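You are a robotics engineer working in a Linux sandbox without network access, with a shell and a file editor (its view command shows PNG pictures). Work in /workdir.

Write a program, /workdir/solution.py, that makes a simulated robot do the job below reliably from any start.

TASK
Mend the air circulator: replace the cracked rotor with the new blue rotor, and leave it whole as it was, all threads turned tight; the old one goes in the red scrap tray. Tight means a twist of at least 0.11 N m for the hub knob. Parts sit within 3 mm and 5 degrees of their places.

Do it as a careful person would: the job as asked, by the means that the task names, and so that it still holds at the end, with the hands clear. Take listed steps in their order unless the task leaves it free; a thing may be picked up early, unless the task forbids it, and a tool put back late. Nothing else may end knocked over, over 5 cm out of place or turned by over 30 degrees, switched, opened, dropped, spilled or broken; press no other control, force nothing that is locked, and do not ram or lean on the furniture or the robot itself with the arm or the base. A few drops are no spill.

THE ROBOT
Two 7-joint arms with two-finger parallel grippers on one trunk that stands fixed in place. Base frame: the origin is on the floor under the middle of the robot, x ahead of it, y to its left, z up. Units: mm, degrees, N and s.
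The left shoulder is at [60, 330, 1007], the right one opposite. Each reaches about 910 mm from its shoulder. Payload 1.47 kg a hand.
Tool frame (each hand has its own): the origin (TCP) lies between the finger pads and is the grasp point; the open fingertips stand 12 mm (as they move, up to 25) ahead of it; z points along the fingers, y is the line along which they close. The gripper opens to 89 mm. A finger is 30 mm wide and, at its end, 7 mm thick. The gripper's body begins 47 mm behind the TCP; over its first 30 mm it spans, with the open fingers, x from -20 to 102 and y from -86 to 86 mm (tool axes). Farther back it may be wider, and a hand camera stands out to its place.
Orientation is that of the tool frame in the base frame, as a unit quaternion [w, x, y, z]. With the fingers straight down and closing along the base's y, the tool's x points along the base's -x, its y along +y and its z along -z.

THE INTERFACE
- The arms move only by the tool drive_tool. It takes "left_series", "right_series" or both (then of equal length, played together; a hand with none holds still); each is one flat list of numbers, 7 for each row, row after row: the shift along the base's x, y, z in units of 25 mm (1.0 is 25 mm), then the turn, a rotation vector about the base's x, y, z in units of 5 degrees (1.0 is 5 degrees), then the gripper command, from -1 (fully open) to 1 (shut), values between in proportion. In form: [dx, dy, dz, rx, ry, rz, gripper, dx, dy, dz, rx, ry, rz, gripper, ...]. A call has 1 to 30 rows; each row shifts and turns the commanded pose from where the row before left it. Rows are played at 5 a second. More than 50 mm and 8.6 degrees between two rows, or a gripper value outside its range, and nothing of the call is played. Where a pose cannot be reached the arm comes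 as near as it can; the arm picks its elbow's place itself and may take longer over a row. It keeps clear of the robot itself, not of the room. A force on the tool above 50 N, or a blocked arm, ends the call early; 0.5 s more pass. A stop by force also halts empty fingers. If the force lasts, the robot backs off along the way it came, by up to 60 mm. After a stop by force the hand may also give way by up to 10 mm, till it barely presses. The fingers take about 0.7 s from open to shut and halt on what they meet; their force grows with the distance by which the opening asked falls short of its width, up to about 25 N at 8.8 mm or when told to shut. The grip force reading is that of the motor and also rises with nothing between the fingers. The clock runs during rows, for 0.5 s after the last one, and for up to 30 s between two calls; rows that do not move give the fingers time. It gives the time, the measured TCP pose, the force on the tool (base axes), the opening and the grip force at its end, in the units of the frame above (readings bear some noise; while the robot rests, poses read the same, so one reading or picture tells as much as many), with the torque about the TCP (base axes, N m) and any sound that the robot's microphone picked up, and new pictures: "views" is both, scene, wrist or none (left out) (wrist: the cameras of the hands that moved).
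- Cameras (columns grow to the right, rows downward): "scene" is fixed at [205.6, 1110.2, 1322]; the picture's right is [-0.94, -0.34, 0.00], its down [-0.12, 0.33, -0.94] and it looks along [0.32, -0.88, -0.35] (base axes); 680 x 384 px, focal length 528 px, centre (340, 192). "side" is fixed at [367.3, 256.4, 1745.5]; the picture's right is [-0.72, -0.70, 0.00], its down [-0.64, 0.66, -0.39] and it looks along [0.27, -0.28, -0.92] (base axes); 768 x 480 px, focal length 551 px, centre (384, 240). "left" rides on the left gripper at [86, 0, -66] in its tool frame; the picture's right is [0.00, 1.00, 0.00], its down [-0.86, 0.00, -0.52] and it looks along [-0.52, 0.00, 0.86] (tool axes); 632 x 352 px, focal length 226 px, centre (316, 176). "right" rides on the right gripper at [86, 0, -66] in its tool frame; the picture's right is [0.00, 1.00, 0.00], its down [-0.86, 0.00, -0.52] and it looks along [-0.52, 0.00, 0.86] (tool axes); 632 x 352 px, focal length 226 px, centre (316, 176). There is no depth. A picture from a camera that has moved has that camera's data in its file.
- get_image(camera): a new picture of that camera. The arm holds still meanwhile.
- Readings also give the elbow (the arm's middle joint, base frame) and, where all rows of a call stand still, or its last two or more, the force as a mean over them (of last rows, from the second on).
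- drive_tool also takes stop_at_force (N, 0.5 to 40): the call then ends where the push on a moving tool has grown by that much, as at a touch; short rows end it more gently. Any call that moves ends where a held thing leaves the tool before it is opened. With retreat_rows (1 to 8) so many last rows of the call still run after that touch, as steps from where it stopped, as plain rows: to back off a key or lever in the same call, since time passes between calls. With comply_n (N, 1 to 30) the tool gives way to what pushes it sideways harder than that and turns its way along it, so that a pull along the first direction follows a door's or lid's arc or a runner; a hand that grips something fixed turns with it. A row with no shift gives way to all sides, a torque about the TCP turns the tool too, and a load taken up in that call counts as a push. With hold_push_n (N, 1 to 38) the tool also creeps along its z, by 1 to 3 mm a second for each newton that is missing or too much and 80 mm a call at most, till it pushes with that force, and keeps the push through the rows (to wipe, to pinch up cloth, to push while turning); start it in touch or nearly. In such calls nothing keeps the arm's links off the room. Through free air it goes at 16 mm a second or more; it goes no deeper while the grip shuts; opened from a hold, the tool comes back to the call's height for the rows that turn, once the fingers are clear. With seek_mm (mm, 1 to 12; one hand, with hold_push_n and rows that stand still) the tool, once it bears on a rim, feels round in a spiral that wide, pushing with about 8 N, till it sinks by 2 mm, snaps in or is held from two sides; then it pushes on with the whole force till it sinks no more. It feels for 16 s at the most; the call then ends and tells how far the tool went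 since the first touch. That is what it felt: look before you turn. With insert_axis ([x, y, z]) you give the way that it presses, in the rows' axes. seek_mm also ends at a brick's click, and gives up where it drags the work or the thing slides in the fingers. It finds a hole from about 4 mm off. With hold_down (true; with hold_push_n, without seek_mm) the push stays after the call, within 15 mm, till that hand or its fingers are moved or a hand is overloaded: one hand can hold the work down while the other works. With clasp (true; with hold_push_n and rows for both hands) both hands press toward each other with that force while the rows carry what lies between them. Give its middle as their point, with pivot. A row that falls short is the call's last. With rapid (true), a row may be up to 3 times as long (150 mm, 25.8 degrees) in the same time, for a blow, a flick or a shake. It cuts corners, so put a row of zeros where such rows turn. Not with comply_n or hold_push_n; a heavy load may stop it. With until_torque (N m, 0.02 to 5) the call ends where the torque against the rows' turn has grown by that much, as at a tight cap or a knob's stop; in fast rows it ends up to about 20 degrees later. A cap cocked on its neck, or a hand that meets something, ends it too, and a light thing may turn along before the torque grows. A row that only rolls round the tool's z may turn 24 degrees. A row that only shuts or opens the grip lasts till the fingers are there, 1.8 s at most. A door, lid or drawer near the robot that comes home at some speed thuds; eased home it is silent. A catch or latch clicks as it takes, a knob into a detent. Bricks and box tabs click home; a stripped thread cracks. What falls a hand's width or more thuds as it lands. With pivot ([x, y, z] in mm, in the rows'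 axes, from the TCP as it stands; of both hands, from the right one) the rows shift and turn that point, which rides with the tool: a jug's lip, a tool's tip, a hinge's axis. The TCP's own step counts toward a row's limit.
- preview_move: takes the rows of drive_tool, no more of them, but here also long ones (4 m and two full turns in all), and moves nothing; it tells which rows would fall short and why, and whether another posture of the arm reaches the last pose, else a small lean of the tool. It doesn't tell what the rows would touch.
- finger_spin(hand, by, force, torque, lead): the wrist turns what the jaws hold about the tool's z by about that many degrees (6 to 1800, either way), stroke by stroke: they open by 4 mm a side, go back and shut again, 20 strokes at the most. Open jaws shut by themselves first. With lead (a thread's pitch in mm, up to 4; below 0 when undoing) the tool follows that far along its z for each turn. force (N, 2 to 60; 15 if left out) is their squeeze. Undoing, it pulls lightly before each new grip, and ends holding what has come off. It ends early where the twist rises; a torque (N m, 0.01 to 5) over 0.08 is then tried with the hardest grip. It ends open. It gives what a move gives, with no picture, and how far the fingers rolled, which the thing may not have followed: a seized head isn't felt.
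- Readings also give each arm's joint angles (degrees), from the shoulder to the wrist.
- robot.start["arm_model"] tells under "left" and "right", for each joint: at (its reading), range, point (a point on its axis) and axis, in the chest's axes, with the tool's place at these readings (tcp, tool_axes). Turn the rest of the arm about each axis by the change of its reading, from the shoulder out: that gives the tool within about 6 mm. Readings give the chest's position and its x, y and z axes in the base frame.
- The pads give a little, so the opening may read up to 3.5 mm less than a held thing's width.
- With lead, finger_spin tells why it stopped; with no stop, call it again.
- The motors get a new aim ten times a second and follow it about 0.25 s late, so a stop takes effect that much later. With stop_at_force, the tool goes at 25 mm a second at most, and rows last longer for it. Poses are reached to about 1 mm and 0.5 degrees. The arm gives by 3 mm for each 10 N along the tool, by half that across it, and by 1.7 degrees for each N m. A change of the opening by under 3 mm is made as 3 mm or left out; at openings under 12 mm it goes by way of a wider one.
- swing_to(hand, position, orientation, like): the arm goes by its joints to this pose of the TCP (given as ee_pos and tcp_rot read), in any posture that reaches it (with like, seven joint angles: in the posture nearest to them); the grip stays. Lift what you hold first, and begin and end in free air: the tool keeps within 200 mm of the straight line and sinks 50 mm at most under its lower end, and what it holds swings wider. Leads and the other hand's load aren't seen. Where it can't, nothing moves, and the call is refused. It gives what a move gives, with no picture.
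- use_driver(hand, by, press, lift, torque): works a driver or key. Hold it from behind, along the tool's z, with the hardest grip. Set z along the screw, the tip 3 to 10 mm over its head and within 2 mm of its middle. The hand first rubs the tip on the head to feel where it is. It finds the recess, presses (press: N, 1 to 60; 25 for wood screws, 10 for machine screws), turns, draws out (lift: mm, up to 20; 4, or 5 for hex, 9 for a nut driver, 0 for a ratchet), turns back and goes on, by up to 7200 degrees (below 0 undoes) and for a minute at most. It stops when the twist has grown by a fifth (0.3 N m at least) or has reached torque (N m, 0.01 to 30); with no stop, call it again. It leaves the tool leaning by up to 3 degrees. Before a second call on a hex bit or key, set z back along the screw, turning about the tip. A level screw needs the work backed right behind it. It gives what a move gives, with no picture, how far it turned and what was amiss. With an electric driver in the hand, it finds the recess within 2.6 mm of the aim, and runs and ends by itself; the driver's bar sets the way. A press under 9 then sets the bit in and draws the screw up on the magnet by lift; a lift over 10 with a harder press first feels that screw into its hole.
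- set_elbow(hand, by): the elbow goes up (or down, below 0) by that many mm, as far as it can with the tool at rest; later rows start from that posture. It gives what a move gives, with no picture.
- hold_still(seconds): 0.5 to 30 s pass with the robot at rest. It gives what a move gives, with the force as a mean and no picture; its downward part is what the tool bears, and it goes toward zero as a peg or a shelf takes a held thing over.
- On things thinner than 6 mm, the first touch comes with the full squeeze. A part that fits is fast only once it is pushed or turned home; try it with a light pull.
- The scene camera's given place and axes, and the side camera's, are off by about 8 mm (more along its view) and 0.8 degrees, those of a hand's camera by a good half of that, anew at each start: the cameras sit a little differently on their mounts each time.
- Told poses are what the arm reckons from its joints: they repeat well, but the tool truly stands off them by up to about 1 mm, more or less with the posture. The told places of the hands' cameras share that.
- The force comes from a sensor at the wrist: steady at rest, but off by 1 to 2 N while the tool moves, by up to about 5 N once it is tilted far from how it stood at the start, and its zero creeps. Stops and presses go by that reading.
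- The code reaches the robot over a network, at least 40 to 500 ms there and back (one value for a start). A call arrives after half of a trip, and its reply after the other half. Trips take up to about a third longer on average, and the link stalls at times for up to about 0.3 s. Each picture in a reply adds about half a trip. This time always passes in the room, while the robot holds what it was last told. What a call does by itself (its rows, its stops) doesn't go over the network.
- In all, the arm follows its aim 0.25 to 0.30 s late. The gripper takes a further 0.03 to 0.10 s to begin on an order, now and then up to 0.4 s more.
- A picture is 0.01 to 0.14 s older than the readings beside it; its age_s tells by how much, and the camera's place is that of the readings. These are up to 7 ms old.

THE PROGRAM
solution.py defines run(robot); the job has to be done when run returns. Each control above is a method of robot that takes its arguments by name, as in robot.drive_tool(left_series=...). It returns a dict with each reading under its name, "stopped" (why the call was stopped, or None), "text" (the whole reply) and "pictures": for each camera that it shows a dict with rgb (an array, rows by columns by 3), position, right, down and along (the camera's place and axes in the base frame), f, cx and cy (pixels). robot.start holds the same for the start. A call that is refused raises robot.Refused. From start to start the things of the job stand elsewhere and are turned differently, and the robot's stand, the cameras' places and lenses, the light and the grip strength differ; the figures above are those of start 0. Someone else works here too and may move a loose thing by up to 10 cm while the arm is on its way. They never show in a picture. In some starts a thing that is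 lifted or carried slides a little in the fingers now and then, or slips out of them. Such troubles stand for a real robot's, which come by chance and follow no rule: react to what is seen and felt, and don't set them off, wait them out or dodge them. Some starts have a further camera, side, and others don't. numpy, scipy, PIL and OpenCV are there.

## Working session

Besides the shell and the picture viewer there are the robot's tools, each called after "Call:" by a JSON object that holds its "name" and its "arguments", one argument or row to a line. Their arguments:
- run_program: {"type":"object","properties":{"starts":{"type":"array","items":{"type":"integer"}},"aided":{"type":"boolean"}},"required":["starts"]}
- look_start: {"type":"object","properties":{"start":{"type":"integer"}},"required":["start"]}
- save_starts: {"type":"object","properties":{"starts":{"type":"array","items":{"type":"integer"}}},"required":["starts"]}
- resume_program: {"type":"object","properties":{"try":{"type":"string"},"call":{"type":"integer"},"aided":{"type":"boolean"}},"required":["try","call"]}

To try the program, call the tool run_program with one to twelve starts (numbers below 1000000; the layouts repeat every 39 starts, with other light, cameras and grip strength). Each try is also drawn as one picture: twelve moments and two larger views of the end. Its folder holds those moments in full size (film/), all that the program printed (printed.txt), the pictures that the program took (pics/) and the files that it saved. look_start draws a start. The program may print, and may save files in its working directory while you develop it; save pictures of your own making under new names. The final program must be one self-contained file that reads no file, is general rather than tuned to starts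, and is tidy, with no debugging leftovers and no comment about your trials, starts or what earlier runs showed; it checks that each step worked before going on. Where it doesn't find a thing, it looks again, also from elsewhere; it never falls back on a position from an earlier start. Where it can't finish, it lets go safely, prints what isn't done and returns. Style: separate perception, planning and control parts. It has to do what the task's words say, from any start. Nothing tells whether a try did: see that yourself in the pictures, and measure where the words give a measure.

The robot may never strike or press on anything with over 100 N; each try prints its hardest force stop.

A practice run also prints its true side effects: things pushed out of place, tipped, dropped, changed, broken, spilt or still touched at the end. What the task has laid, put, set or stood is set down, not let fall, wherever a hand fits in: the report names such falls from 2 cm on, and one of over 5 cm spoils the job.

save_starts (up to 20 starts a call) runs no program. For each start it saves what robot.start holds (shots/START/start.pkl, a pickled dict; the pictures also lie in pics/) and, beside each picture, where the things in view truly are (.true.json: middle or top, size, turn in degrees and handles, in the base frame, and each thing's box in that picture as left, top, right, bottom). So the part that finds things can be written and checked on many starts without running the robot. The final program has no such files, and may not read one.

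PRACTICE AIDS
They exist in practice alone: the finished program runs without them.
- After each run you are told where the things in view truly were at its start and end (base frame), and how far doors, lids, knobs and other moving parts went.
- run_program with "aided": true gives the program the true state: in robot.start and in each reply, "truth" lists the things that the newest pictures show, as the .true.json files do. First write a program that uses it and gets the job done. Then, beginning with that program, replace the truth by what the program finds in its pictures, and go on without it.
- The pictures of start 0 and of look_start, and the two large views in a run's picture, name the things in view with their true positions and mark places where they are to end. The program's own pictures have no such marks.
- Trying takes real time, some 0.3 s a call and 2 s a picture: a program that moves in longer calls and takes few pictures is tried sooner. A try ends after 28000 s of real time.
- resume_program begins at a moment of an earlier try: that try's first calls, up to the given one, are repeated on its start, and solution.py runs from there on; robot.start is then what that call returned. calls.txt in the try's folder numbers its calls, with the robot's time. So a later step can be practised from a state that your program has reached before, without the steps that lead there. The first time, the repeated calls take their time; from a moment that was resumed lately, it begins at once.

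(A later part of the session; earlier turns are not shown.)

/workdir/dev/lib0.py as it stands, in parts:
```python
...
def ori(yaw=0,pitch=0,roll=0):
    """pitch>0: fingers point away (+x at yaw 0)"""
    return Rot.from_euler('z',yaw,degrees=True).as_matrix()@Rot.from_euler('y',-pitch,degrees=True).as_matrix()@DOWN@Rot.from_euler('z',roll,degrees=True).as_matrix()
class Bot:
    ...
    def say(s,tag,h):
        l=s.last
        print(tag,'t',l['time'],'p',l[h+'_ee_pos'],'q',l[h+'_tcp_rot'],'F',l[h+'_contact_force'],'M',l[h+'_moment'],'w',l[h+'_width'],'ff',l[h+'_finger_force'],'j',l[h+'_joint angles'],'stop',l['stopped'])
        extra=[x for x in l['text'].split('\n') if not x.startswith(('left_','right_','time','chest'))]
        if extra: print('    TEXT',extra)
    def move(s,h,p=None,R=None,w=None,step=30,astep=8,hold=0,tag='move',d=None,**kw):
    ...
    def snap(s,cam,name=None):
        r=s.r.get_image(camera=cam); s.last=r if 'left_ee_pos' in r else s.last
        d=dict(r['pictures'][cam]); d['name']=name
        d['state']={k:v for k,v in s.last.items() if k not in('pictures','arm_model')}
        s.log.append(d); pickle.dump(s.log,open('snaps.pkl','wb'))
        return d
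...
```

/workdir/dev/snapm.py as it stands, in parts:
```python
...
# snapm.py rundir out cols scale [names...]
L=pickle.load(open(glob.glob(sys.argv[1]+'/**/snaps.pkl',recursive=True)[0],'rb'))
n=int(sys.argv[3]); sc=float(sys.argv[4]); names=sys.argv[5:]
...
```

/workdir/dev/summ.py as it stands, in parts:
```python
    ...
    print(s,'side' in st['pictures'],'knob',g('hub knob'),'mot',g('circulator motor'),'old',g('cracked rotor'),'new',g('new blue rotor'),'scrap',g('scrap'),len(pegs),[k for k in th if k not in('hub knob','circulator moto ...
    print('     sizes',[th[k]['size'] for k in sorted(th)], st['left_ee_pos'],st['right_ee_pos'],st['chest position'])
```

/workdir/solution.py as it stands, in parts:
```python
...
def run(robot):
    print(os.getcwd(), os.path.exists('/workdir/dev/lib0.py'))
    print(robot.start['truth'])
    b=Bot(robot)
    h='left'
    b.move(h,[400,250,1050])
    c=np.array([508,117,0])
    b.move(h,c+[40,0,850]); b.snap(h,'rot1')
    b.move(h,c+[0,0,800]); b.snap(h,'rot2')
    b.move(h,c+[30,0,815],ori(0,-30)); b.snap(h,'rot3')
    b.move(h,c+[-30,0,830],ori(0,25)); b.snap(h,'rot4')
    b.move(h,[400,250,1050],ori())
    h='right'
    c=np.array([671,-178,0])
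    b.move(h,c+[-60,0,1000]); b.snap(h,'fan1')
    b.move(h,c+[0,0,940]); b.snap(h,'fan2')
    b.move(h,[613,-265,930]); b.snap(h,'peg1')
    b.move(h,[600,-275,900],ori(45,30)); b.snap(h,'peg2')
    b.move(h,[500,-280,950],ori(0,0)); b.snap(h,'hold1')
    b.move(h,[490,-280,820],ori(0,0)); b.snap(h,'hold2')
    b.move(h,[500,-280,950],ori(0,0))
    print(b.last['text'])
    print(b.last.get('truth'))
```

View /workdir/dev/a.png

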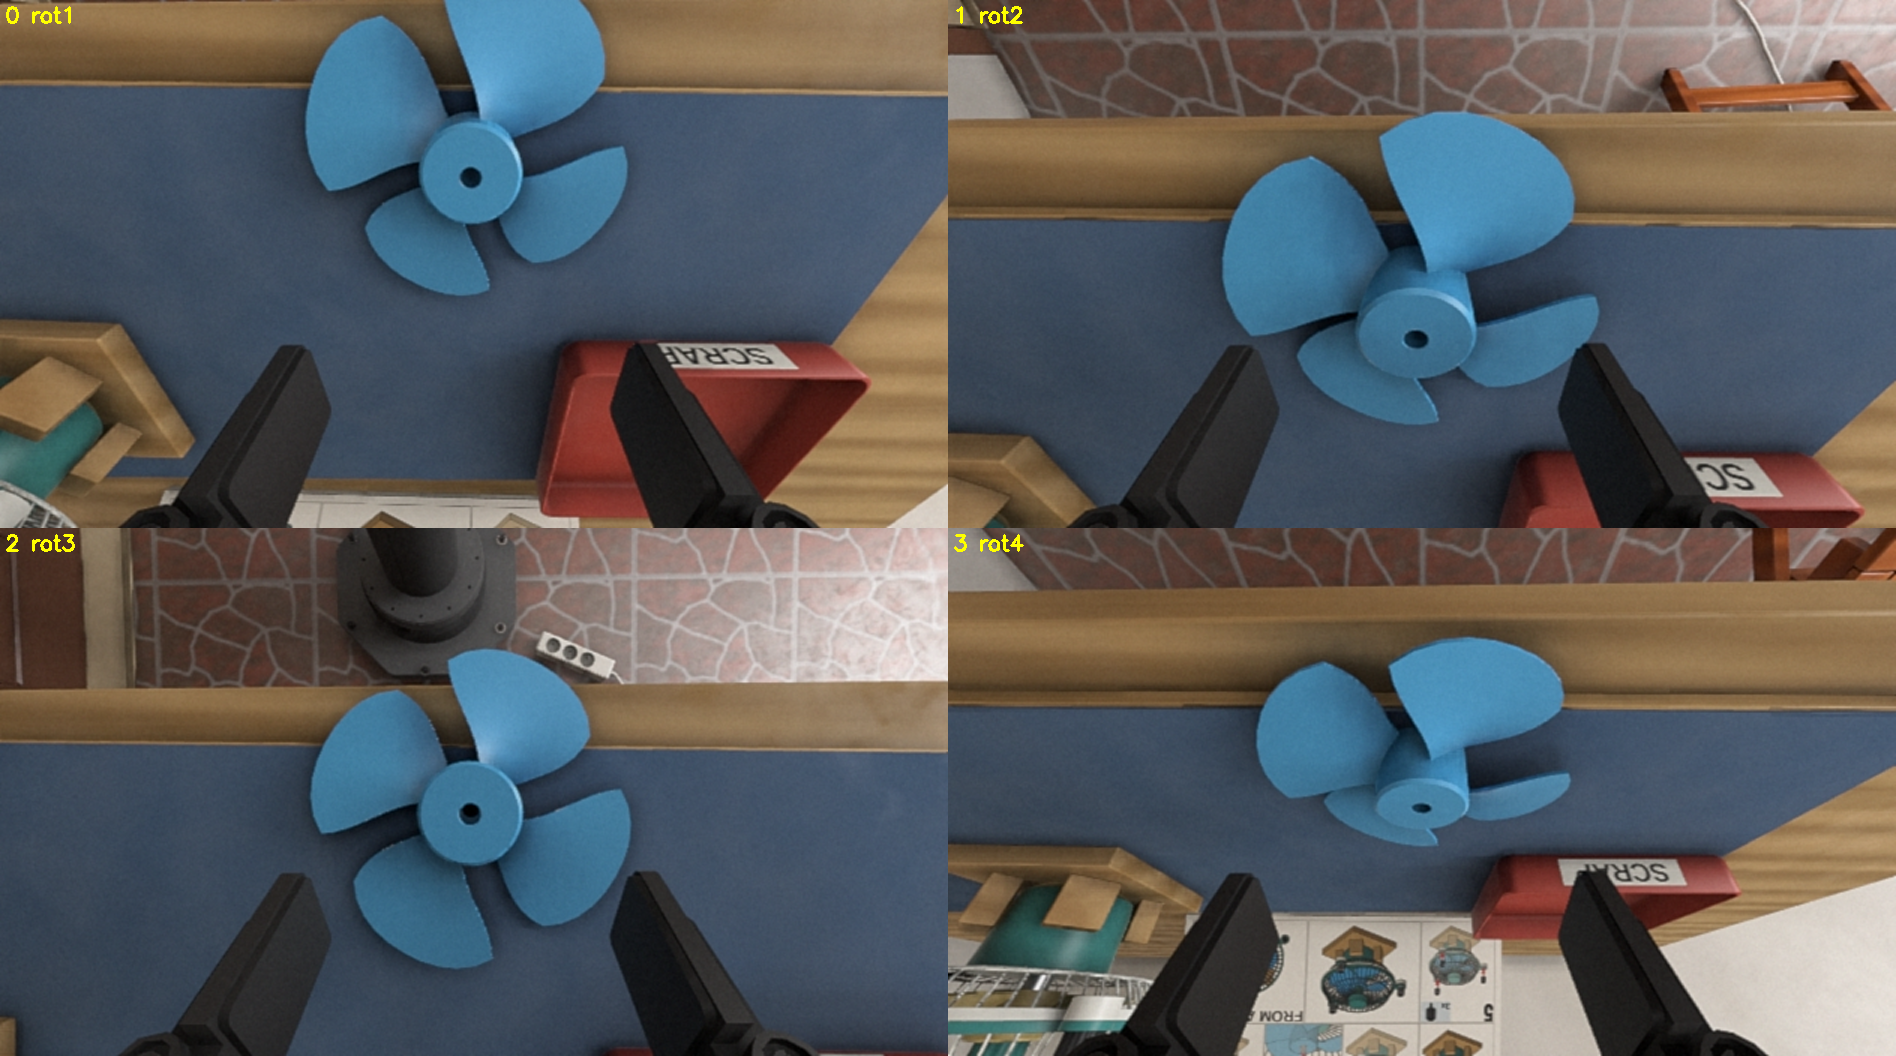

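View /workdir/dev/b.png

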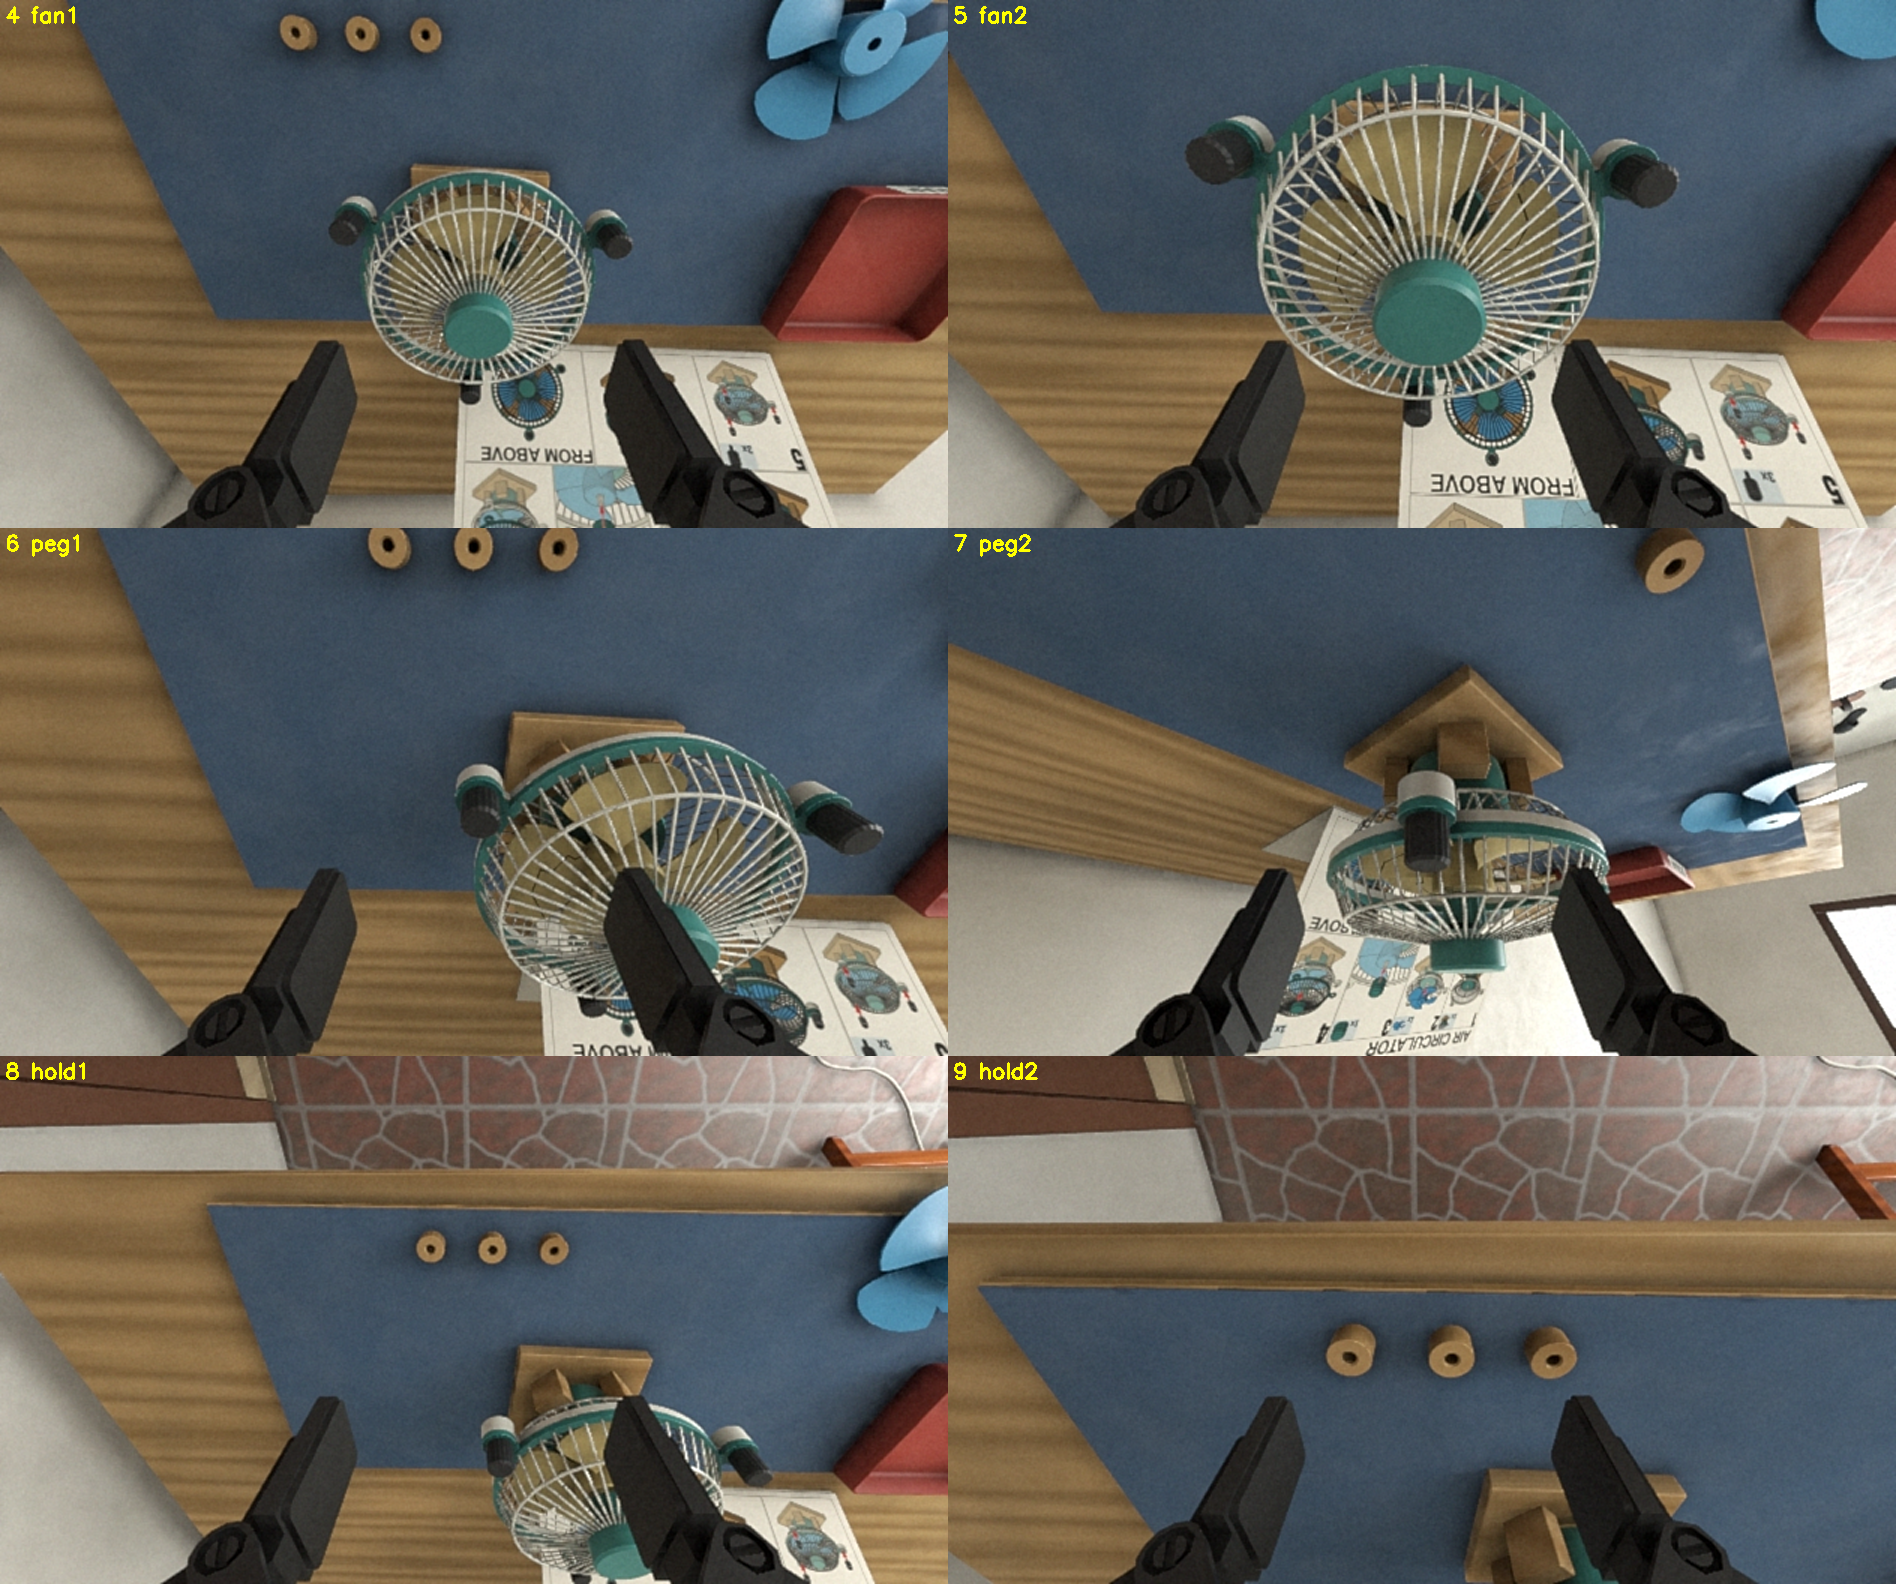

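```bash
cd /workdir; cat > dev/summ2.py <<'E'
import json,glob,pickle,os,numpy as np
T={}
for s in range(39):
    th={};pegs=[]
    for f in glob.glob(f'shots/{s}/pics/*.true.json'):
        for t in json.load(open(f))['things']:
            if t['name']=='guard peg':
                if t['centre'] not in pegs: pegs.append(t['centre'])
            else: th[t['name']]=t
    th['pegs']=pegs; T[s]=th
    if 'blue job board' in th:
        b=th['blue job board']; a=np.radians(b['yaw']+90); R=np.array([[np.cos(a),np.sin(a)],[-np.sin(a),np.cos(a)]])
        f=lambda p: np.round(R@(np.array(p[:2])-b['centre'][:2])).astype(int).tolist()
        print(s,b['centre'],b['yaw'],'knob',f(th['hub knob']['centre']),'new',f(th['new blue rotor']['centre']),'tray',f(th['scrap']['top']),th.get('circulator leaflet'))
pickle.dump(T,open('dev/T.pkl','wb'))
E
python3 dev/summ2.py
cat > dev/kin.py <<'E'
import numpy as np,pickle
from scipy.spatial.transform import Rotation as Rot
st=pickle.load(open('/workdir/shots/0/start.pkl','rb'))
def fk(m,q,all=False):
    R=np.eye(3);t=np.zeros(3);pts=[];ax=[]
    for p,a,q0,qi in zip(m['point'],m['axis'],m['at'],q):
        p=np.array(p);a=np.array(a);a=a/np.linalg.norm(a)
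        pts.append(R@p+t);ax.append(R@a)
        Ri=Rot.from_rotvec(a*np.radians(qi-q0)).as_matrix()
        t=R@(p-Ri@p)+t;R=R@Ri
    P=R@np.array(m['tcp'])+t+[0,0,1007];RR=R@np.array(m['tool_axes']).T
    return (P,RR,np.array(pts)+[0,0,1007],np.array(ax)) if all else (P,RR)
if __name__=='__main__':
    m=st['arm_model']['right']
    print(fk(m,[111.5, -74.2, -68.8, 117.7, -65.7, 100.5, -125.2],True))
    print(fk(m,[106.0, -95.1, -76.4, 121.7, -89.2, 75.6, -175.2]))
    for j4 in (-3,10,23,40,80,120,150,170,181):
        q=list(m['at']);q[3]=j4;P,R,pts,ax=fk(m,q,True);print(j4,np.linalg.norm(pts[4]-pts[0]))
    for s in range(0,39,3):
        x=pickle.load(open(f'/workdir/shots/{s}/start.pkl','rb'));print(s,x['right_joint angles'],x['left_joint angles'],x['pictures']['right']['f'],x['pictures']['left']['f'],x['pictures']['right']['rgb'].shape)
E
python3 dev/kin.py
```

```text
4 [638.0, -80.0, 743.0] -90.0 knob [-47, -84] new [-81, 173] tray [72, 335] None
6 [497.0, -58.0, 743.0] -90.0 knob [-13, -98] new [-83, 172] tray [68, 336] None
7 [381.0, -36.0, 743.0] -90.0 knob [-21, -156] new [-115, 199] tray [73, 334] {'name': 'circulator leaflet', 'centre': [672.0, -130.0, 863.0], 'size': [420.0, 193.0, 265.0], 'yaw': -87.0, 'tilt': 0, 'foot_top_z': [730.0, 995.0], 'box': [38, 161, 361, 352]}
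9 [634.0, -94.0, 743.0] -91.0 knob [-65, -80] new [-128, 168] tray [69, 335] None
11 [638.0, -84.0, 743.0] -91.0 knob [-64, -32] new [-131, 259] tray [71, 334] None
12 [586.0, -15.0, 743.0] -91.0 knob [-42, -84] new [-127, 190] tray [69, 335] None
13 [632.0, -37.0, 743.0] -90.0 knob [-33, -199] new [-131, 220] tray [71, 334] None
14 [587.0, -41.0, 743.0] -91.0 knob [-9, -72] new [-126, 260] tray [72, 335] None
18 [484.0, -25.0, 743.0] -91.0 knob [-39, -113] new [-123, 214] tray [69, 335] None
19 [633.0, -46.0, 743.0] -91.0 knob [-61, -26] new [-83, 172] tray [68, 335] None
20 [496.0, -44.0, 743.0] -90.0 knob [-9, -166] new [-82, 172] tray [70, 335] None
23 [500.0, -60.0, 743.0] -90.0 knob [-33, -93] new [-82, 172] tray [70, 335] None
24 [631.0, -8.0, 743.0] -90.0 knob [-44, -104] new [-127, 255] tray [73, 335] None
25 [591.0, -51.0, 743.0] -89.0 knob [-37, -81] new [-137, 171] tray [72, 335] None
26 [637.0, -93.0, 743.0] -90.0 knob [-49, -101] new [-83, 172] tray [68, 336] None
27 [650.0, -110.0, 743.0] -90.0 knob [-77, -74] new [-82, 172] tray [70, 335] None
30 [650.0, -110.0, 743.0] -90.0 knob [5, -107] new [-121, 238] tray [70, 335] None
36 [638.0, -15.0, 743.0] -90.0 knob [-40, -205] new [-129, 169] tray [70, 335] None
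37 [584.0, -36.0, 743.0] -90.0 knob [-8, -103] new [-109, 266] tray [72, 334] None
(array([ 500.7966137 , -279.46113521,  951.50943729]), array([[-9.99979731e-01,  6.32397759e-03, -2.04183542e-03],
       [ 6.32268670e-03,  9.99981705e-01,  6.18692713e-04],
       [ 2.04495031e-03,  6.05580200e-04, -9.99997809e-01]]), array([[  60.        , -330.        , 1007.        ],
       [  60.        , -330.        , 1007.        ],
       [ 163.31471605, -592.2541736 , 1086.75172649],
       [ 206.95056041, -569.5426019 , 1105.04482896],
       [ 457.13233416, -341.50808395, 1198.43518557],
       [ 457.13233416, -341.50808395, 1198.43518557],
       [ 501.08700836, -279.61361015, 1101.30907822]]), array([[ 0.00000000e+00,  0.00000000e+00,  1.00000000e+00],
       [-9.30434535e-01, -3.66458150e-01,  0.00000000e+00],
       [ 3.52645663e-01, -8.95275225e-01,  2.72255961e-01],
       [-4.29452320e-01,  1.03640829e-01,  8.97122780e-01],
       [ 5.72163018e-01,  7.99804490e-01,  1.81500023e-01],
       [-8.13502845e-01,  5.81557636e-01,  1.95913043e-03],
       [-2.04183525e-03,  6.18692661e-04, -9.99997724e-01]]))
(array([ 601.48842225, -274.96222859,  901.05617262]), array([[-0.64626145, -0.67858598,  0.34909885],
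       [-0.59295211,  0.73449659,  0.33003895],
       [-0.48037231,  0.0062924 , -0.87704302]]))
-3 632.3789236523135
10 644.7021374486104
23 648.7949224243582
40 641.6528817981838
80 570.5361887672766
120 431.4446498504072
150 293.04234235673755
170 190.87814566491062
181 134.08998680524093
0 [71.4, -48.6, -38.9, 125.7, -28.2, 95.1, -139.4] [38.0, -13.6, -0.8, 106.5, -0.2, 87.2, -142.7] 226.2 226.2 (352, 632, 3)
3 [75.2, -41.8, -41.1, 121.1, -26.0, 92.6, -139.2] [44.3, -15.4, 3.4, 104.2, 0.9, 91.3, -132.4] 226.2 226.2 (352, 632, 3)
6 [74.8, -41.0, -43.6, 127.0, -27.0, 85.7, -138.6] [61.9, -11.1, -31.4, 112.7, -5.9, 76.9, -147.7] 226.2 226.2 (352, 632, 3)
9 [-78.7, -31.8, 63.9, 113.4, 28.5, 82.8, 157.5] [37.8, -13.0, -0.3, 105.2, -0.1, 87.8, -142.5] 226.2 226.2 (352, 632, 3)
12 [75.4, -42.2, -40.2, 118.8, -25.9, 95.4, -139.4] [63.6, -17.2, -33.8, 113.5, -9.6, 81.0, -147.5] 226.2 226.2 (352, 632, 3)
15 [73.0, -43.9, -42.0, 127.5, -27.6, 88.3, -139.0] [39.5, -11.9, -1.5, 102.0, -0.3, 89.9, -141.9] 226.2 226.2 (352, 632, 3)
18 [75.7, -40.4, -42.2, 122.1, -25.8, 90.2, -139.0] [39.7, -18.6, -4.3, 115.6, -1.4, 82.9, -144.1] 226.2 226.2 (352, 632, 3)
21 [76.2, -40.7, -40.1, 116.1, -25.1, 96.5, -139.6] [49.9, -15.6, -11.3, 111.7, -3.0, 83.8, -140.8] 226.2 226.2 (352, 632, 3)
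24 [73.8, -41.6, -41.4, 124.1, -26.2, 89.4, -139.6] [53.2, -9.3, -23.2, 110.7, -3.7, 77.9, -148.9] 226.2 226.2 (352, 632, 3)
27 [76.1, -46.5, -38.0, 115.5, -27.3, 102.7, -138.6] [20.8, 1.8, 8.9, 98.3, -0.3, 79.9, -150.2] 226.2 226.2 (352, 632, 3)
30 [63.7, -39.2, -24.5, 119.4, -15.3, 96.9, -137.6] [5.6, 14.9, 28.9, 74.6, -7.2, 92.2, -146.7] 226.2 226.2 (352, 632, 3)
33 [75.9, -41.2, -39.6, 115.4, -25.2, 97.9, -139.7] [36.9, -9.2, 3.2, 106.5, 0.5, 82.6, -140.2] 226.2 226.2 (352, 632, 3)
36 [-55.0, -44.4, 33.5, 124.0, 22.8, 94.9, 152.4] [34.0, -10.0, 5.6, 111.8, 1.0, 78.0, -140.7] 226.2 226.2 (352, 632, 3)
```

```bash
cd /workdir; python3 - <<'E'
s=open('dev/lib0.py').read()
s=s.replace("extra=[x for x in l['text'].split('\\n') if not x.startswith(('left_','right_','time','chest'))]","extra=[x for x in l['text'].split('\\n') if not x.startswith(('left_','right_','time','chest','left joints','right joints'))]")
s=s.replace("'q',l[h+'_tcp_rot'],","").replace("'j',l[h+'_joint angles'],","'j',[int(x) for x in l[h+'_joint angles']],")
s+='''
def campose(c,R): return np.array(c,float)-R@np.array([86.,0,-66])
'''
open('dev/lib0.py','w').write(s)
E
cat > dev/exp1.py <<'E'
def run(robot):
    b=Bot(robot)
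    b.move('left',[400,300,1050])
    h='right'
    b.move(h,[503,-275,960])
    b.snap(h,'h0')
    for r in (0,90,180,270):
        b.move(h,[503,-275,870],ori(0,0,r)); b.snap(h,'hr%d'%r)
    b.move(h,[503,-275,870],ori(0,0,135))
    b.move(h,[480,-275,800],ori(0,0,0)); b.snap(h,'hlow')
    b.move(h,[520,-275,810],ori(0,-25,0)); b.snap(h,'hp-')
    b.move(h,[480,-275,830],ori(0,25,0)); b.snap(h,'hp+')
    b.move(h,[503,-275,960],ori())
    for r in (0,90,180,270):
        b.move(h,[671,-178,945],ori(0,0,r)); b.snap(h,'fr%d'%r)
    b.move(h,[600,-250,1000],ori(0,0,135))
    b.move(h,[500,-330,1000],ori(0,0,0))
    R=ori(30,50)
    b.move(h,campose([455,-300,865],R),R); b.snap(h,'side1')
    R=ori(25,50)
    b.move(h,campose([470,-300,880],R),R); b.snap(h,'side2')
    b.move(h,[500,-330,1000],ori(0,0,0))
E
cat dev/lib0.py dev/exp1.py > solution.py
```

```text
(no output)
```

Call:
{"name": "run_program", "arguments": {
  "starts": [0]
}}

```text
start 0: the program ran to its end; ended at 59 s after 34 calls; force stops 0; side effects: none; picture: runs/004_start0/film.png
truly, at the start (base frame, mm): circulator motor middle [685.0, -179.0, 807.0], turned -93.0 degrees; new blue rotor middle [508.0, 117.0, 757.0], turned 53.0 degrees; wire guard middle [685.0, -179.0, 878.0], turned -93.0 degrees; hub knob middle [671.0, -178.0, 873.0], turned -93.0 degrees; guard peg middle [774.0, -184.0, 858.0], turned -93.0 degrees; guard peg middle [624.0, -85.0, 858.0], turned -93.0 degrees; guard peg middle [613.0, -265.0, 858.0], turned -93.0 degrees; cracked rotor middle [671.0, -178.0, 847.0], turned -93.0 degrees; scrap top [715.0, 263.0, 746.0], turned -91.0 degrees
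truly, at the end (base frame, mm): circulator motor middle [685.0, -179.0, 807.0], turned -93.0 degrees; new blue rotor middle [508.0, 117.0, 757.0], turned 53.0 degrees; wire guard middle [685.0, -179.0, 878.0], turned -93.0 degrees; hub knob middle [671.0, -178.0, 873.0], turned -93.0 degrees; guard peg middle [775.0, -184.0, 858.0], turned -93.0 degrees; guard peg middle [624.0, -85.0, 858.0], turned -93.0 degrees; guard peg middle [614.0, -265.0, 858.0], turned -94.0 degrees; cracked rotor middle [671.0, -178.0, 847.0], turned -93.0 degrees; scrap top [715.0, 263.0, 746.0], turned -91.0 degrees; blue job board middle [638.0, -70.0, 743.0], turned -91.0 degrees; red scrap tray middle [715.0, 263.0, 758.0], turned -91.0 degrees
op None
move t 6.4 p [502.1, -275.0, 869.3] F [-0.1, 0.3, -0.3] M [-0.05, -0.01, 0.0] w 88.8 ff 0.1 j [105, -28, -94, 128, -36, 54, -146] stop None
move t 9.8 p [503.8, -274.7, 870.4] F [0.0, 0.3, 0.0] M [-0.04, 0.0, 0.0] w 88.8 ff 0.0 j [115, -11, -107, 129, -14, 48, -71] stop None
move t 13.3 p [503.1, -274.6, 870.5] F [0.1, 0.2, -0.2] M [-0.02, 0.02, 0.01] w 88.8 ff 0.1 j [127, -6, -120, 130, -7, 47, 12] stop None
move t 16.8 p [502.4, -274.8, 870.5] F [0.1, 0.1, -0.1] M [-0.01, 0.03, 0.01] w 88.8 ff 0.1 j [133, -5, -125, 130, -6, 46, 101] stop None
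move t 21.3 p [502.8, -274.7, 870.4] F [0.2, 0.3, -0.1] M [-0.04, 0.04, 0.0] w 88.8 ff 0.2 j [121, -7, -113, 130, -9, 46, -30] stop None
move t 25.5 p [480.4, -275.1, 800.6] F [0.4, 0.2, -0.1] M [-0.02, 0.06, 0.01] w 88.8 ff 0.0 j [112, -31, -105, 135, -45, 45, -139] stop None
move t 27.4 p [518.6, -274.7, 810.5] F [-6.6, -1.9, 4.0] M [0.12, -0.75, -0.09] w 88.8 ff 0.0 j [137, -47, -119, 101, -34, 80, -148] stop None
move t 29.9 p [480.8, -275.5, 828.9] F [-0.2, -0.1, 0.0] M [0.02, 0.01, 0.02] w 88.8 ff 0.2 j [85, -9, -86, 151, -61, 9, -122] stop None
move t 31.9 p [503.3, -275.0, 960.5] F [0.3, 0.1, -0.5] M [-0.02, 0.04, 0.0] w 88.8 ff 0.1 j [94, -28, -77, 120, -29, 68, -150] stop None
move t 34.0 p [672.0, -176.8, 945.5] F [0.4, 0.3, 0.0] M [-0.02, 0.06, -0.01] w 88.8 ff 0.0 j [158, -48, -118, 71, -41, 82, -145] stop None
move t 37.5 p [670.4, -179.0, 945.1] F [0.4, 0.0, 0.3] M [-0.01, 0.05, 0.0] w 88.8 ff 0.1 j [164, -41, -133, 73, -29, 77, -60] stop None
move t 41.1 p [671.7, -177.1, 945.1] F [0.3, 0.2, 0.0] M [-0.01, 0.05, 0.0] w 88.8 ff 0.1 j [163, -42, -131, 72, -31, 78, 29] stop None
move t 44.5 p [670.8, -178.6, 945.0] F [0.1, 0.2, -0.1] M [-0.03, 0.03, 0.01] w 88.8 ff 0.1 j [164, -40, -134, 73, -28, 76, 119] stop None
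move t 49.0 p [598.7, -249.8, 999.6] F [0.2, 0.1, -0.1] M [-0.01, 0.05, 0.0] w 88.8 ff 0.0 j [128, -40, -97, 92, -40, 83, -10] stop None
move t 53.2 p [499.9, -329.5, 999.9] F [0.1, 0.1, 0.1] M [-0.02, 0.02, 0.0] w 88.8 ff 0.1 j [102, -64, -66, 113, -56, 98, -135] stop None
move t 55.7 p [546.6, -246.6, 888.4] F [0.0, -0.3, 0.1] M [0.02, 0.04, 0.09] w 88.8 ff 0.1 j [87, -94, -90, 145, -117, 48, -148] stop None
move t 56.9 p [565.8, -256.0, 903.0] F [0.2, -0.1, 0.0] M [0.0, 0.03, 0.06] w 88.8 ff 0.1 j [90, -94, -87, 143, -118, 51, -142] stop None
move t 59.4 p [500.4, -330.2, 1000.9] F [0.4, 0.0, -0.2] M [0.01, 0.06, 0.01] w 88.8 ff 0.0 j [103, -66, -65, 113, -58, 100, -135] stop None
```

```bash
cd /workdir; cat > dev/crop.py <<'E'
import pickle,cv2,numpy as np,sys,glob
# crop.py rundir out cols scale name:x0,y0,w,h ...
L=pickle.load(open(glob.glob(sys.argv[1]+'/**/snaps.pkl',recursive=True)[0],'rb'))
n=int(sys.argv[3]); sc=float(sys.argv[4]); ims=[]
for a in sys.argv[5:]:
    nm,box=a.split(':'); x,y,w,h=map(int,box.split(','))
    d=[d for i,d in enumerate(L) if d['name']==nm or str(i)==nm][-1]
    im=cv2.resize(d['rgb'][y:y+h,x:x+w,::-1],None,fx=sc,fy=sc,interpolation=cv2.INTER_CUBIC)
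    cv2.putText(im,nm,(5,22),0,0.7,(0,255,255),2); ims.append(im)
H=max(i.shape[0] for i in ims);W=max(i.shape[1] for i in ims)
ims=[cv2.copyMakeBorder(i,0,H-i.shape[0],0,W-i.shape[1],0) for i in ims]
while len(ims)%n: ims.append(ims[0]*0)
cv2.imwrite(sys.argv[2],np.vstack([np.hstack(ims[i:i+n]) for i in range(0,len(ims),n)]))
E
python3 dev/crop.py runs/004_start0 dev/a.png 2 2.5 side1:160,60,360,240 side2:160,60,360,240 hlow:160,100,360,240 fr90:130,20,360,240
```

```text
(no output)
```

View /workdir/dev/a.png

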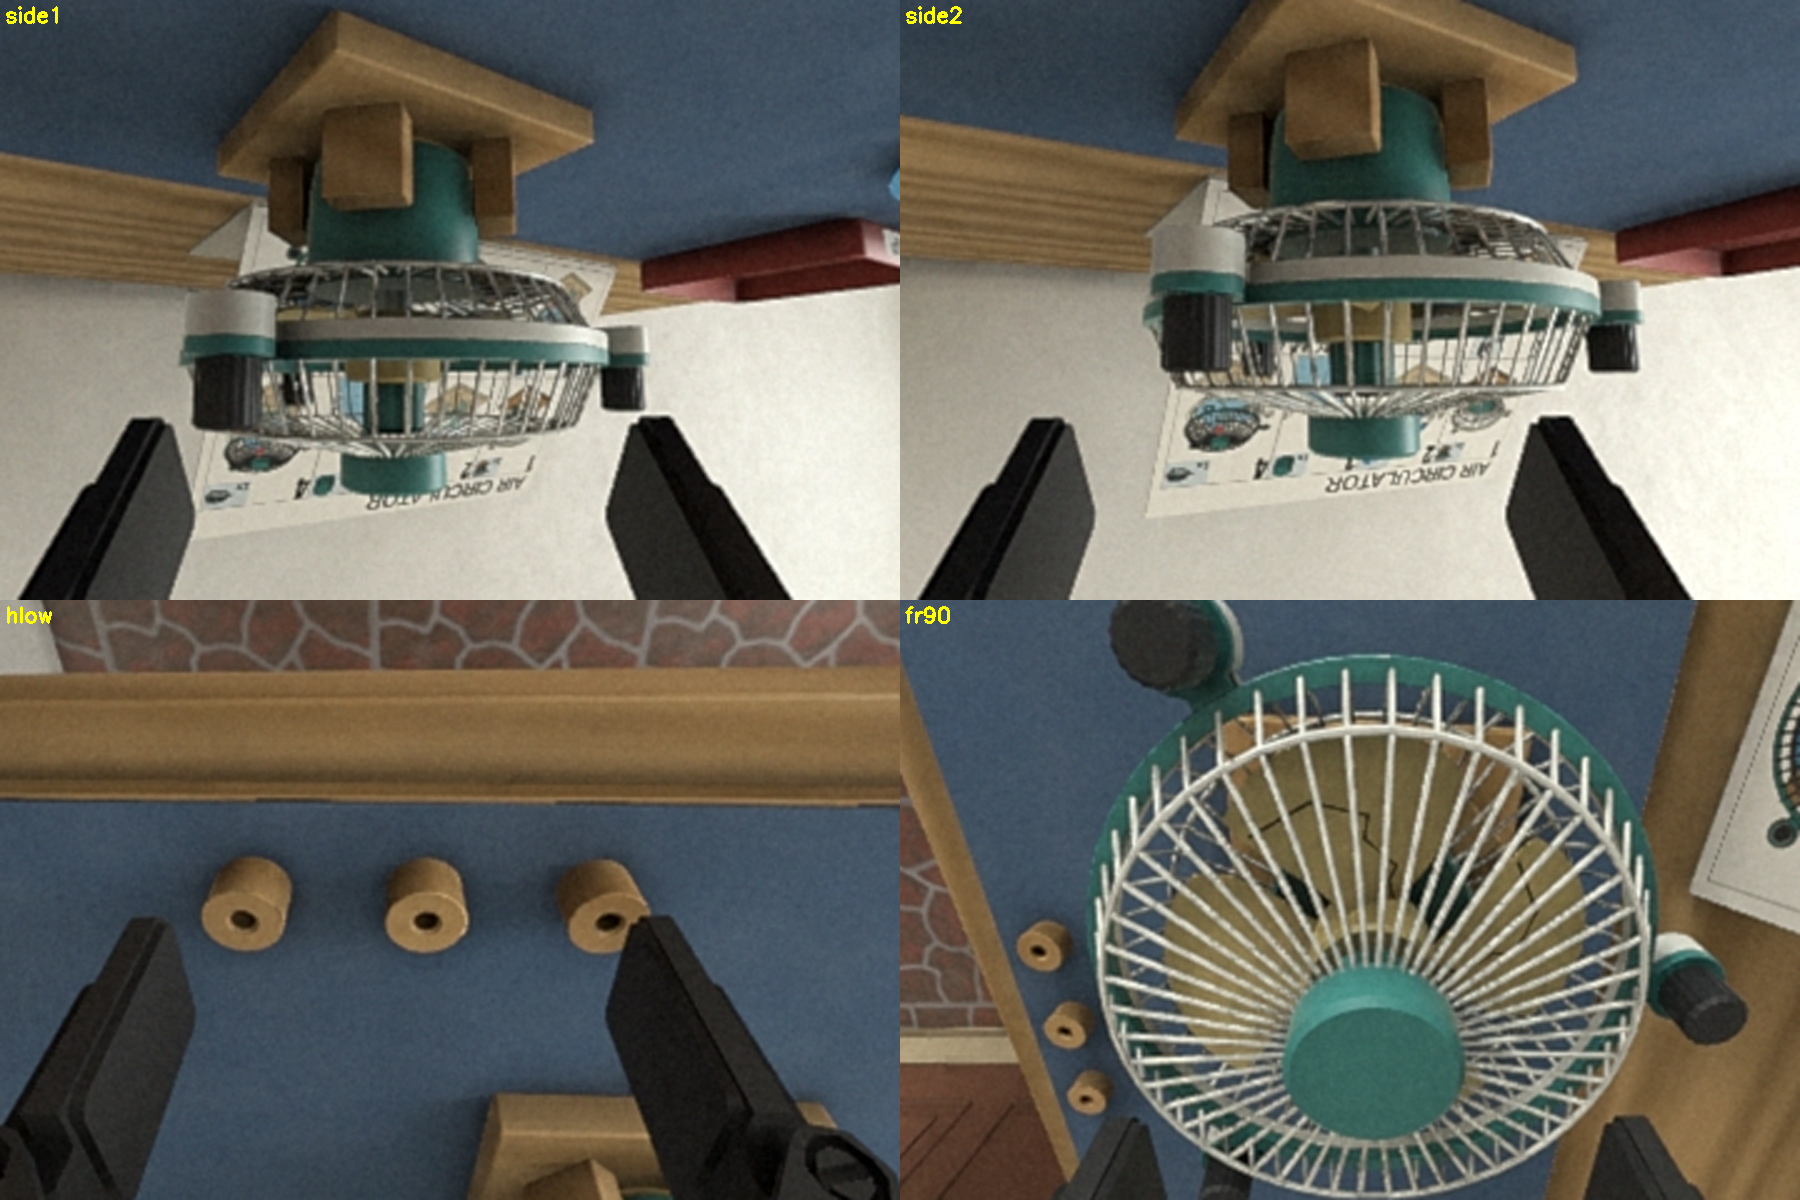

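```bash
cd /workdir; cat > dev/geo.py <<'E'
import numpy as np, cv2, pickle, glob
from scipy.spatial.transform import Rotation as Rot
from scipy.optimize import least_squares
from scipy import ndimage as ndi
def q2R(q): return Rot.from_quat([q[1],q[2],q[3],q[0]]).as_matrix()
def load(run): return pickle.load(open(glob.glob(run+'/**/snaps.pkl',recursive=True)[0],'rb'))
class V:
    def __init__(s,d,cal=None):
        s.d=d; s.rgb=d['rgb']; s.f=d['f']; s.c=np.array([d['cx']-.5,d['cy']-.5])
        R=np.array([d['right'],d['down'],d['along']]).T
        u,_,vt=np.linalg.svd(R); s.R0=u@vt; s.p0=np.array(d['position'],float); s.set(np.zeros(6) if cal is None else cal)
        s.im=cv2.GaussianBlur(s.rgb.astype(np.float32),(0,0),0.6)
    def set(s,cal):
        s.p=s.p0+s.R0@cal[:3]; s.R=s.R0@Rot.from_rotvec(np.radians(cal[3:6])).as_matrix(); return s
    def proj(s,X):
        q=(np.asarray(X,float)-s.p)@s.R; return s.c+s.f*q[...,:2]/q[...,2:]
    def ray(s,uv):
        uv=np.asarray(uv,float); q=np.concatenate([(uv-s.c)/s.f,np.ones(uv.shape[:-1]+(1,))],-1); return q@s.R.T
    def hit(s,uv,z):
        r=s.ray(uv); return s.p+r*((z-s.p[2])/r[...,2:])
    def samp(s,uv):
        return np.stack([ndi.map_coordinates(s.im[...,k],[uv[...,1],uv[...,0]],order=1,mode='nearest') for k in range(3)],-1)
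    def ortho(s,c,half,res):
        g=np.arange(-half,half+1e-6,res); X=np.stack(np.broadcast_arrays(c[0]-g[:,None],c[1]-g[None,:],c[2]),-1)
        uv=s.proj(X).astype(np.float32); return cv2.remap(s.rgb,uv[...,0],uv[...,1],cv2.INTER_CUBIC)
def circ(c,r,a): return np.stack([c[0]+r*np.cos(a),c[1]+r*np.sin(a),0*a+c[2]],-1)
def edges(v,c,r,span,n=48):
    a=np.arange(n)*2*np.pi/n; uv=v.proj(circ(c,r,a)); t=v.proj(circ(c,r,a+.01))-uv; t/=np.linalg.norm(t,axis=1,keepdims=True)
    nr=np.stack([t[:,1],-t[:,0]],1); s=np.arange(-span-.5,span+.51,.25)
    P=v.samp(uv[:,None]+s[None,:,None]*nr[:,None]); g=np.linalg.norm(P[:,4:]-P[:,:-4],axis=-1); ss=s[2:-2]
    k=np.clip(g.argmax(1),1,len(ss)-2); i=np.arange(n); y0,y1,y2=g[i,k-1],g[i,k],g[i,k+1]
    off=ss[k]+.25*np.clip(.5*(y0-y2)/(y0-2*y1+y2-1e-9),-1,1)
    return uv+off[:,None]*nr,y1
def cres(v,pts,c,r):
    X=v.hit(pts,c[2]); d=X-c; a=np.arctan2(d[:,1],d[:,0]); uv=v.proj(circ(c,r,a)); t=v.proj(circ(c,r,a+.001))-uv; t/=np.linalg.norm(t,axis=1,keepdims=True)
    e=pts-uv; return e[:,0]*t[:,1]-e[:,1]*t[:,0]
def coarse(v,c,r,rad,step=.5):
    g=np.arange(-rad,rad+.01,step); a=np.arange(32)*np.pi/16
    C=np.stack(np.broadcast_arrays(c[0]+g[:,None],c[1]+g[None,:],c[2]),-1).reshape(-1,1,3)
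    o=circ(np.zeros(3),1,a)
    d=np.linalg.norm(v.samp(v.proj(C+o*(r-.7)))-v.samp(v.proj(C+o*(r+.7))),axis=-1)
    return C[np.sqrt(d).mean(1).argmax(),0]
def fit(v,c,r):
    c=np.array(c,float)
    for span in (2,1.25):
        p,w=edges(v,c,r,span)
        x=least_squares(lambda x:cres(v,p,np.r_[x[:2],c[2]],x[2]),np.r_[c[:2],r],loss='soft_l1',f_scale=.2).x
        c[:2]=x[:2]
    return c,x[2],p
E
cat > dev/t1.py <<'E'
import sys; sys.path.insert(0,'dev')
from geo import *
np.set_printoptions(precision=2,suppress=True,linewidth=150)
L=load('runs/004_start0'); Vs={d['name']:V(d) for d in L}
v=Vs['hlow']; H=[v.hit(np.array([160+x/2.5,100+(y-600)/2.5]),757.) for x,y in((243,918),(426,920),(608,920))]; print(H)
obs=[]
for nm,v in Vs.items():
    feats=[(i,H[i],10.5) for i in range(3)] if nm[0]=='h' else [(3,np.array([671,-178,907.]),20)] if nm[0]=='f' else []
    for i,c,r in feats:
        if nm=='hlow' and i==2: continue
        c1=coarse(v,c,r,12); c2,r2,p=fit(v,c1,r); e=cres(v,p,c2,r2)
        print(nm,i,c2,round(r2,2),np.round(np.median(abs(e)),2)); obs.append((nm,i,p))
def res(x,parts=False):
    for v in Vs.values(): v.set(x[:6])
    C=[np.r_[x[6+2*i:8+2*i],x[12]] for i in range(3)]+[x[13:16]]; r=[x[16]]*3+[x[17]]
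    out=[cres(Vs[nm],p,C[i],r[i]) for nm,i,p in obs]
    return (out,C,r) if parts else np.concatenate(out+[x[:3]/5,x[3:6]/.5])
x0=np.r_[np.zeros(6),np.array(H)[:,:2].ravel(),757,671,-178,907,10.5,20]
s=least_squares(res,x0,loss='soft_l1',f_scale=.3); print(s.x)
out,C,r=res(s.x,True)
for (nm,i,p),e in zip(obs,out):
    c2,r2,p=fit(Vs[nm],C[i],r[i]); print(nm,i,c2-C[i],round(r2,2),np.round(np.median(abs(e)),2))
np.save('dev/cal0r.npy',s.x[:6])
E
python3 dev/t1.py
```

```text
[array([ 500.09, -314.12,  757.  ]), array([ 501.03, -266.16,  757.  ]), array([ 501.25, -218.31,  757.  ])]
h0 0 [ 504.43 -315.14  757.  ] 11.1 0.17
h0 1 [ 505.33 -266.16  757.  ] 11.12 0.15
h0 2 [ 505.84 -217.01  757.  ] 11.07 0.18
hr0 0 [ 503.07 -314.83  757.  ] 10.94 0.23
hr0 1 [ 503.62 -266.2   757.  ] 10.94 0.16
hr0 2 [ 504.29 -217.37  757.  ] 10.94 0.11
hr90 0 [ 500.98 -321.59  757.  ] 11.04 0.18
hr90 1 [ 501.7  -272.65  757.  ] 10.96 0.18
hr90 2 [ 502.44 -223.6   757.  ] 10.91 0.18
hr180 0 [ 494.12 -319.61  757.  ] 10.9 0.15
hr180 1 [ 494.9  -270.82  757.  ] 10.89 0.14
hr180 2 [ 495.64 -222.02  757.  ] 10.86 0.13
hr270 0 [ 496.72 -313.02  757.  ] 10.81 0.09
hr270 1 [ 497.29 -263.99  757.  ] 10.89 0.11
hr270 2 [ 498.01 -214.97  757.  ] 10.88 0.12
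hlow 0 [ 501.08 -314.58  757.  ] 10.71 0.23
hlow 1 [ 501.77 -266.23  757.  ] 10.79 0.19
hp- 0 [ 501.4  -314.21  757.  ] 10.75 0.15
hp- 1 [ 502.06 -266.34  757.  ] 10.76 0.11
hp- 2 [ 502.75 -218.35  757.  ] 10.72 0.12
hp+ 0 [ 503.73 -315.58  757.  ] 10.88 0.15
hp+ 1 [ 504.15 -266.25  757.  ] 11.0 0.18
hp+ 2 [ 504.68 -217.29  757.  ] 10.83 0.13
fr0 3 [ 673.96 -176.68  907.  ] 20.41 0.21
fr90 3 [ 672.75 -180.92  907.  ] 20.28 0.22
fr180 3 [ 668.24 -180.76  907.  ] 20.32 0.21
fr270 3 [ 668.57 -176.11  907.  ] 20.33 0.22
[  -1.35   -1.74   -4.95    0.59   -0.28    0.35  498.4  -317.88  499.43 -268.26  500.45 -218.63  756.18  670.81 -178.61  906.42   11.07   20.84]
h0 0 [-0.1  -0.04  0.  ] 11.23 0.18
h0 1 [ 0.16 -0.09  0.  ] 11.25 0.24
h0 2 [0.02 0.01 0.  ] 11.19 0.21
hr0 0 [0.03 0.11 0.  ] 11.13 0.24
hr0 1 [-0.05  0.01  0.  ] 11.1 0.15
hr0 2 [-0.06  0.07  0.  ] 11.1 0.13
hr90 0 [-0.05  0.23  0.  ] 11.18 0.18
hr90 1 [0.04 0.06 0.  ] 11.13 0.2
hr90 2 [0.24 0.64 0.  ] 11.37 0.37
hr180 0 [-0.33 -0.18  0.  ] 11.06 0.3
hr180 1 [-0.23 -0.17  0.  ] 11.06 0.21
hr180 2 [-0.13 -0.13  0.  ] 11.02 0.16
hr270 0 [ 0.13 -0.04  0.  ] 11.01 0.14
hr270 1 [0.08 0.09 0.  ] 11.04 0.1
hr270 2 [ 0.2  -0.09  0.  ] 11.0 0.19
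hlow 0 [ 0.1  -0.05  0.  ] 11.0 0.22
hlow 1 [0.11 0.01 0.  ] 11.07 0.24
hp- 0 [-0.01  0.1   0.  ] 11.14 0.14
hp- 1 [-0.03  0.05  0.  ] 11.13 0.13
hp- 2 [-0.05 -0.05  0.  ] 11.04 0.14
hp+ 0 [-0.02 -0.08  0.  ] 10.95 0.2
hp+ 1 [-0.15  0.05  0.  ] 11.1 0.17
hp+ 2 [-0.08 -0.11  0.  ] 10.95 0.17
fr0 3 [ 0.52 -0.16  0.  ] 20.92 0.55
fr90 3 [-0.07  0.32  0.  ] 20.82 0.41
fr180 3 [ 0.03 -0.01  0.  ] 20.8 0.23
fr270 3 [-0.13 -0.09  0.  ] 20.82 0.3
```

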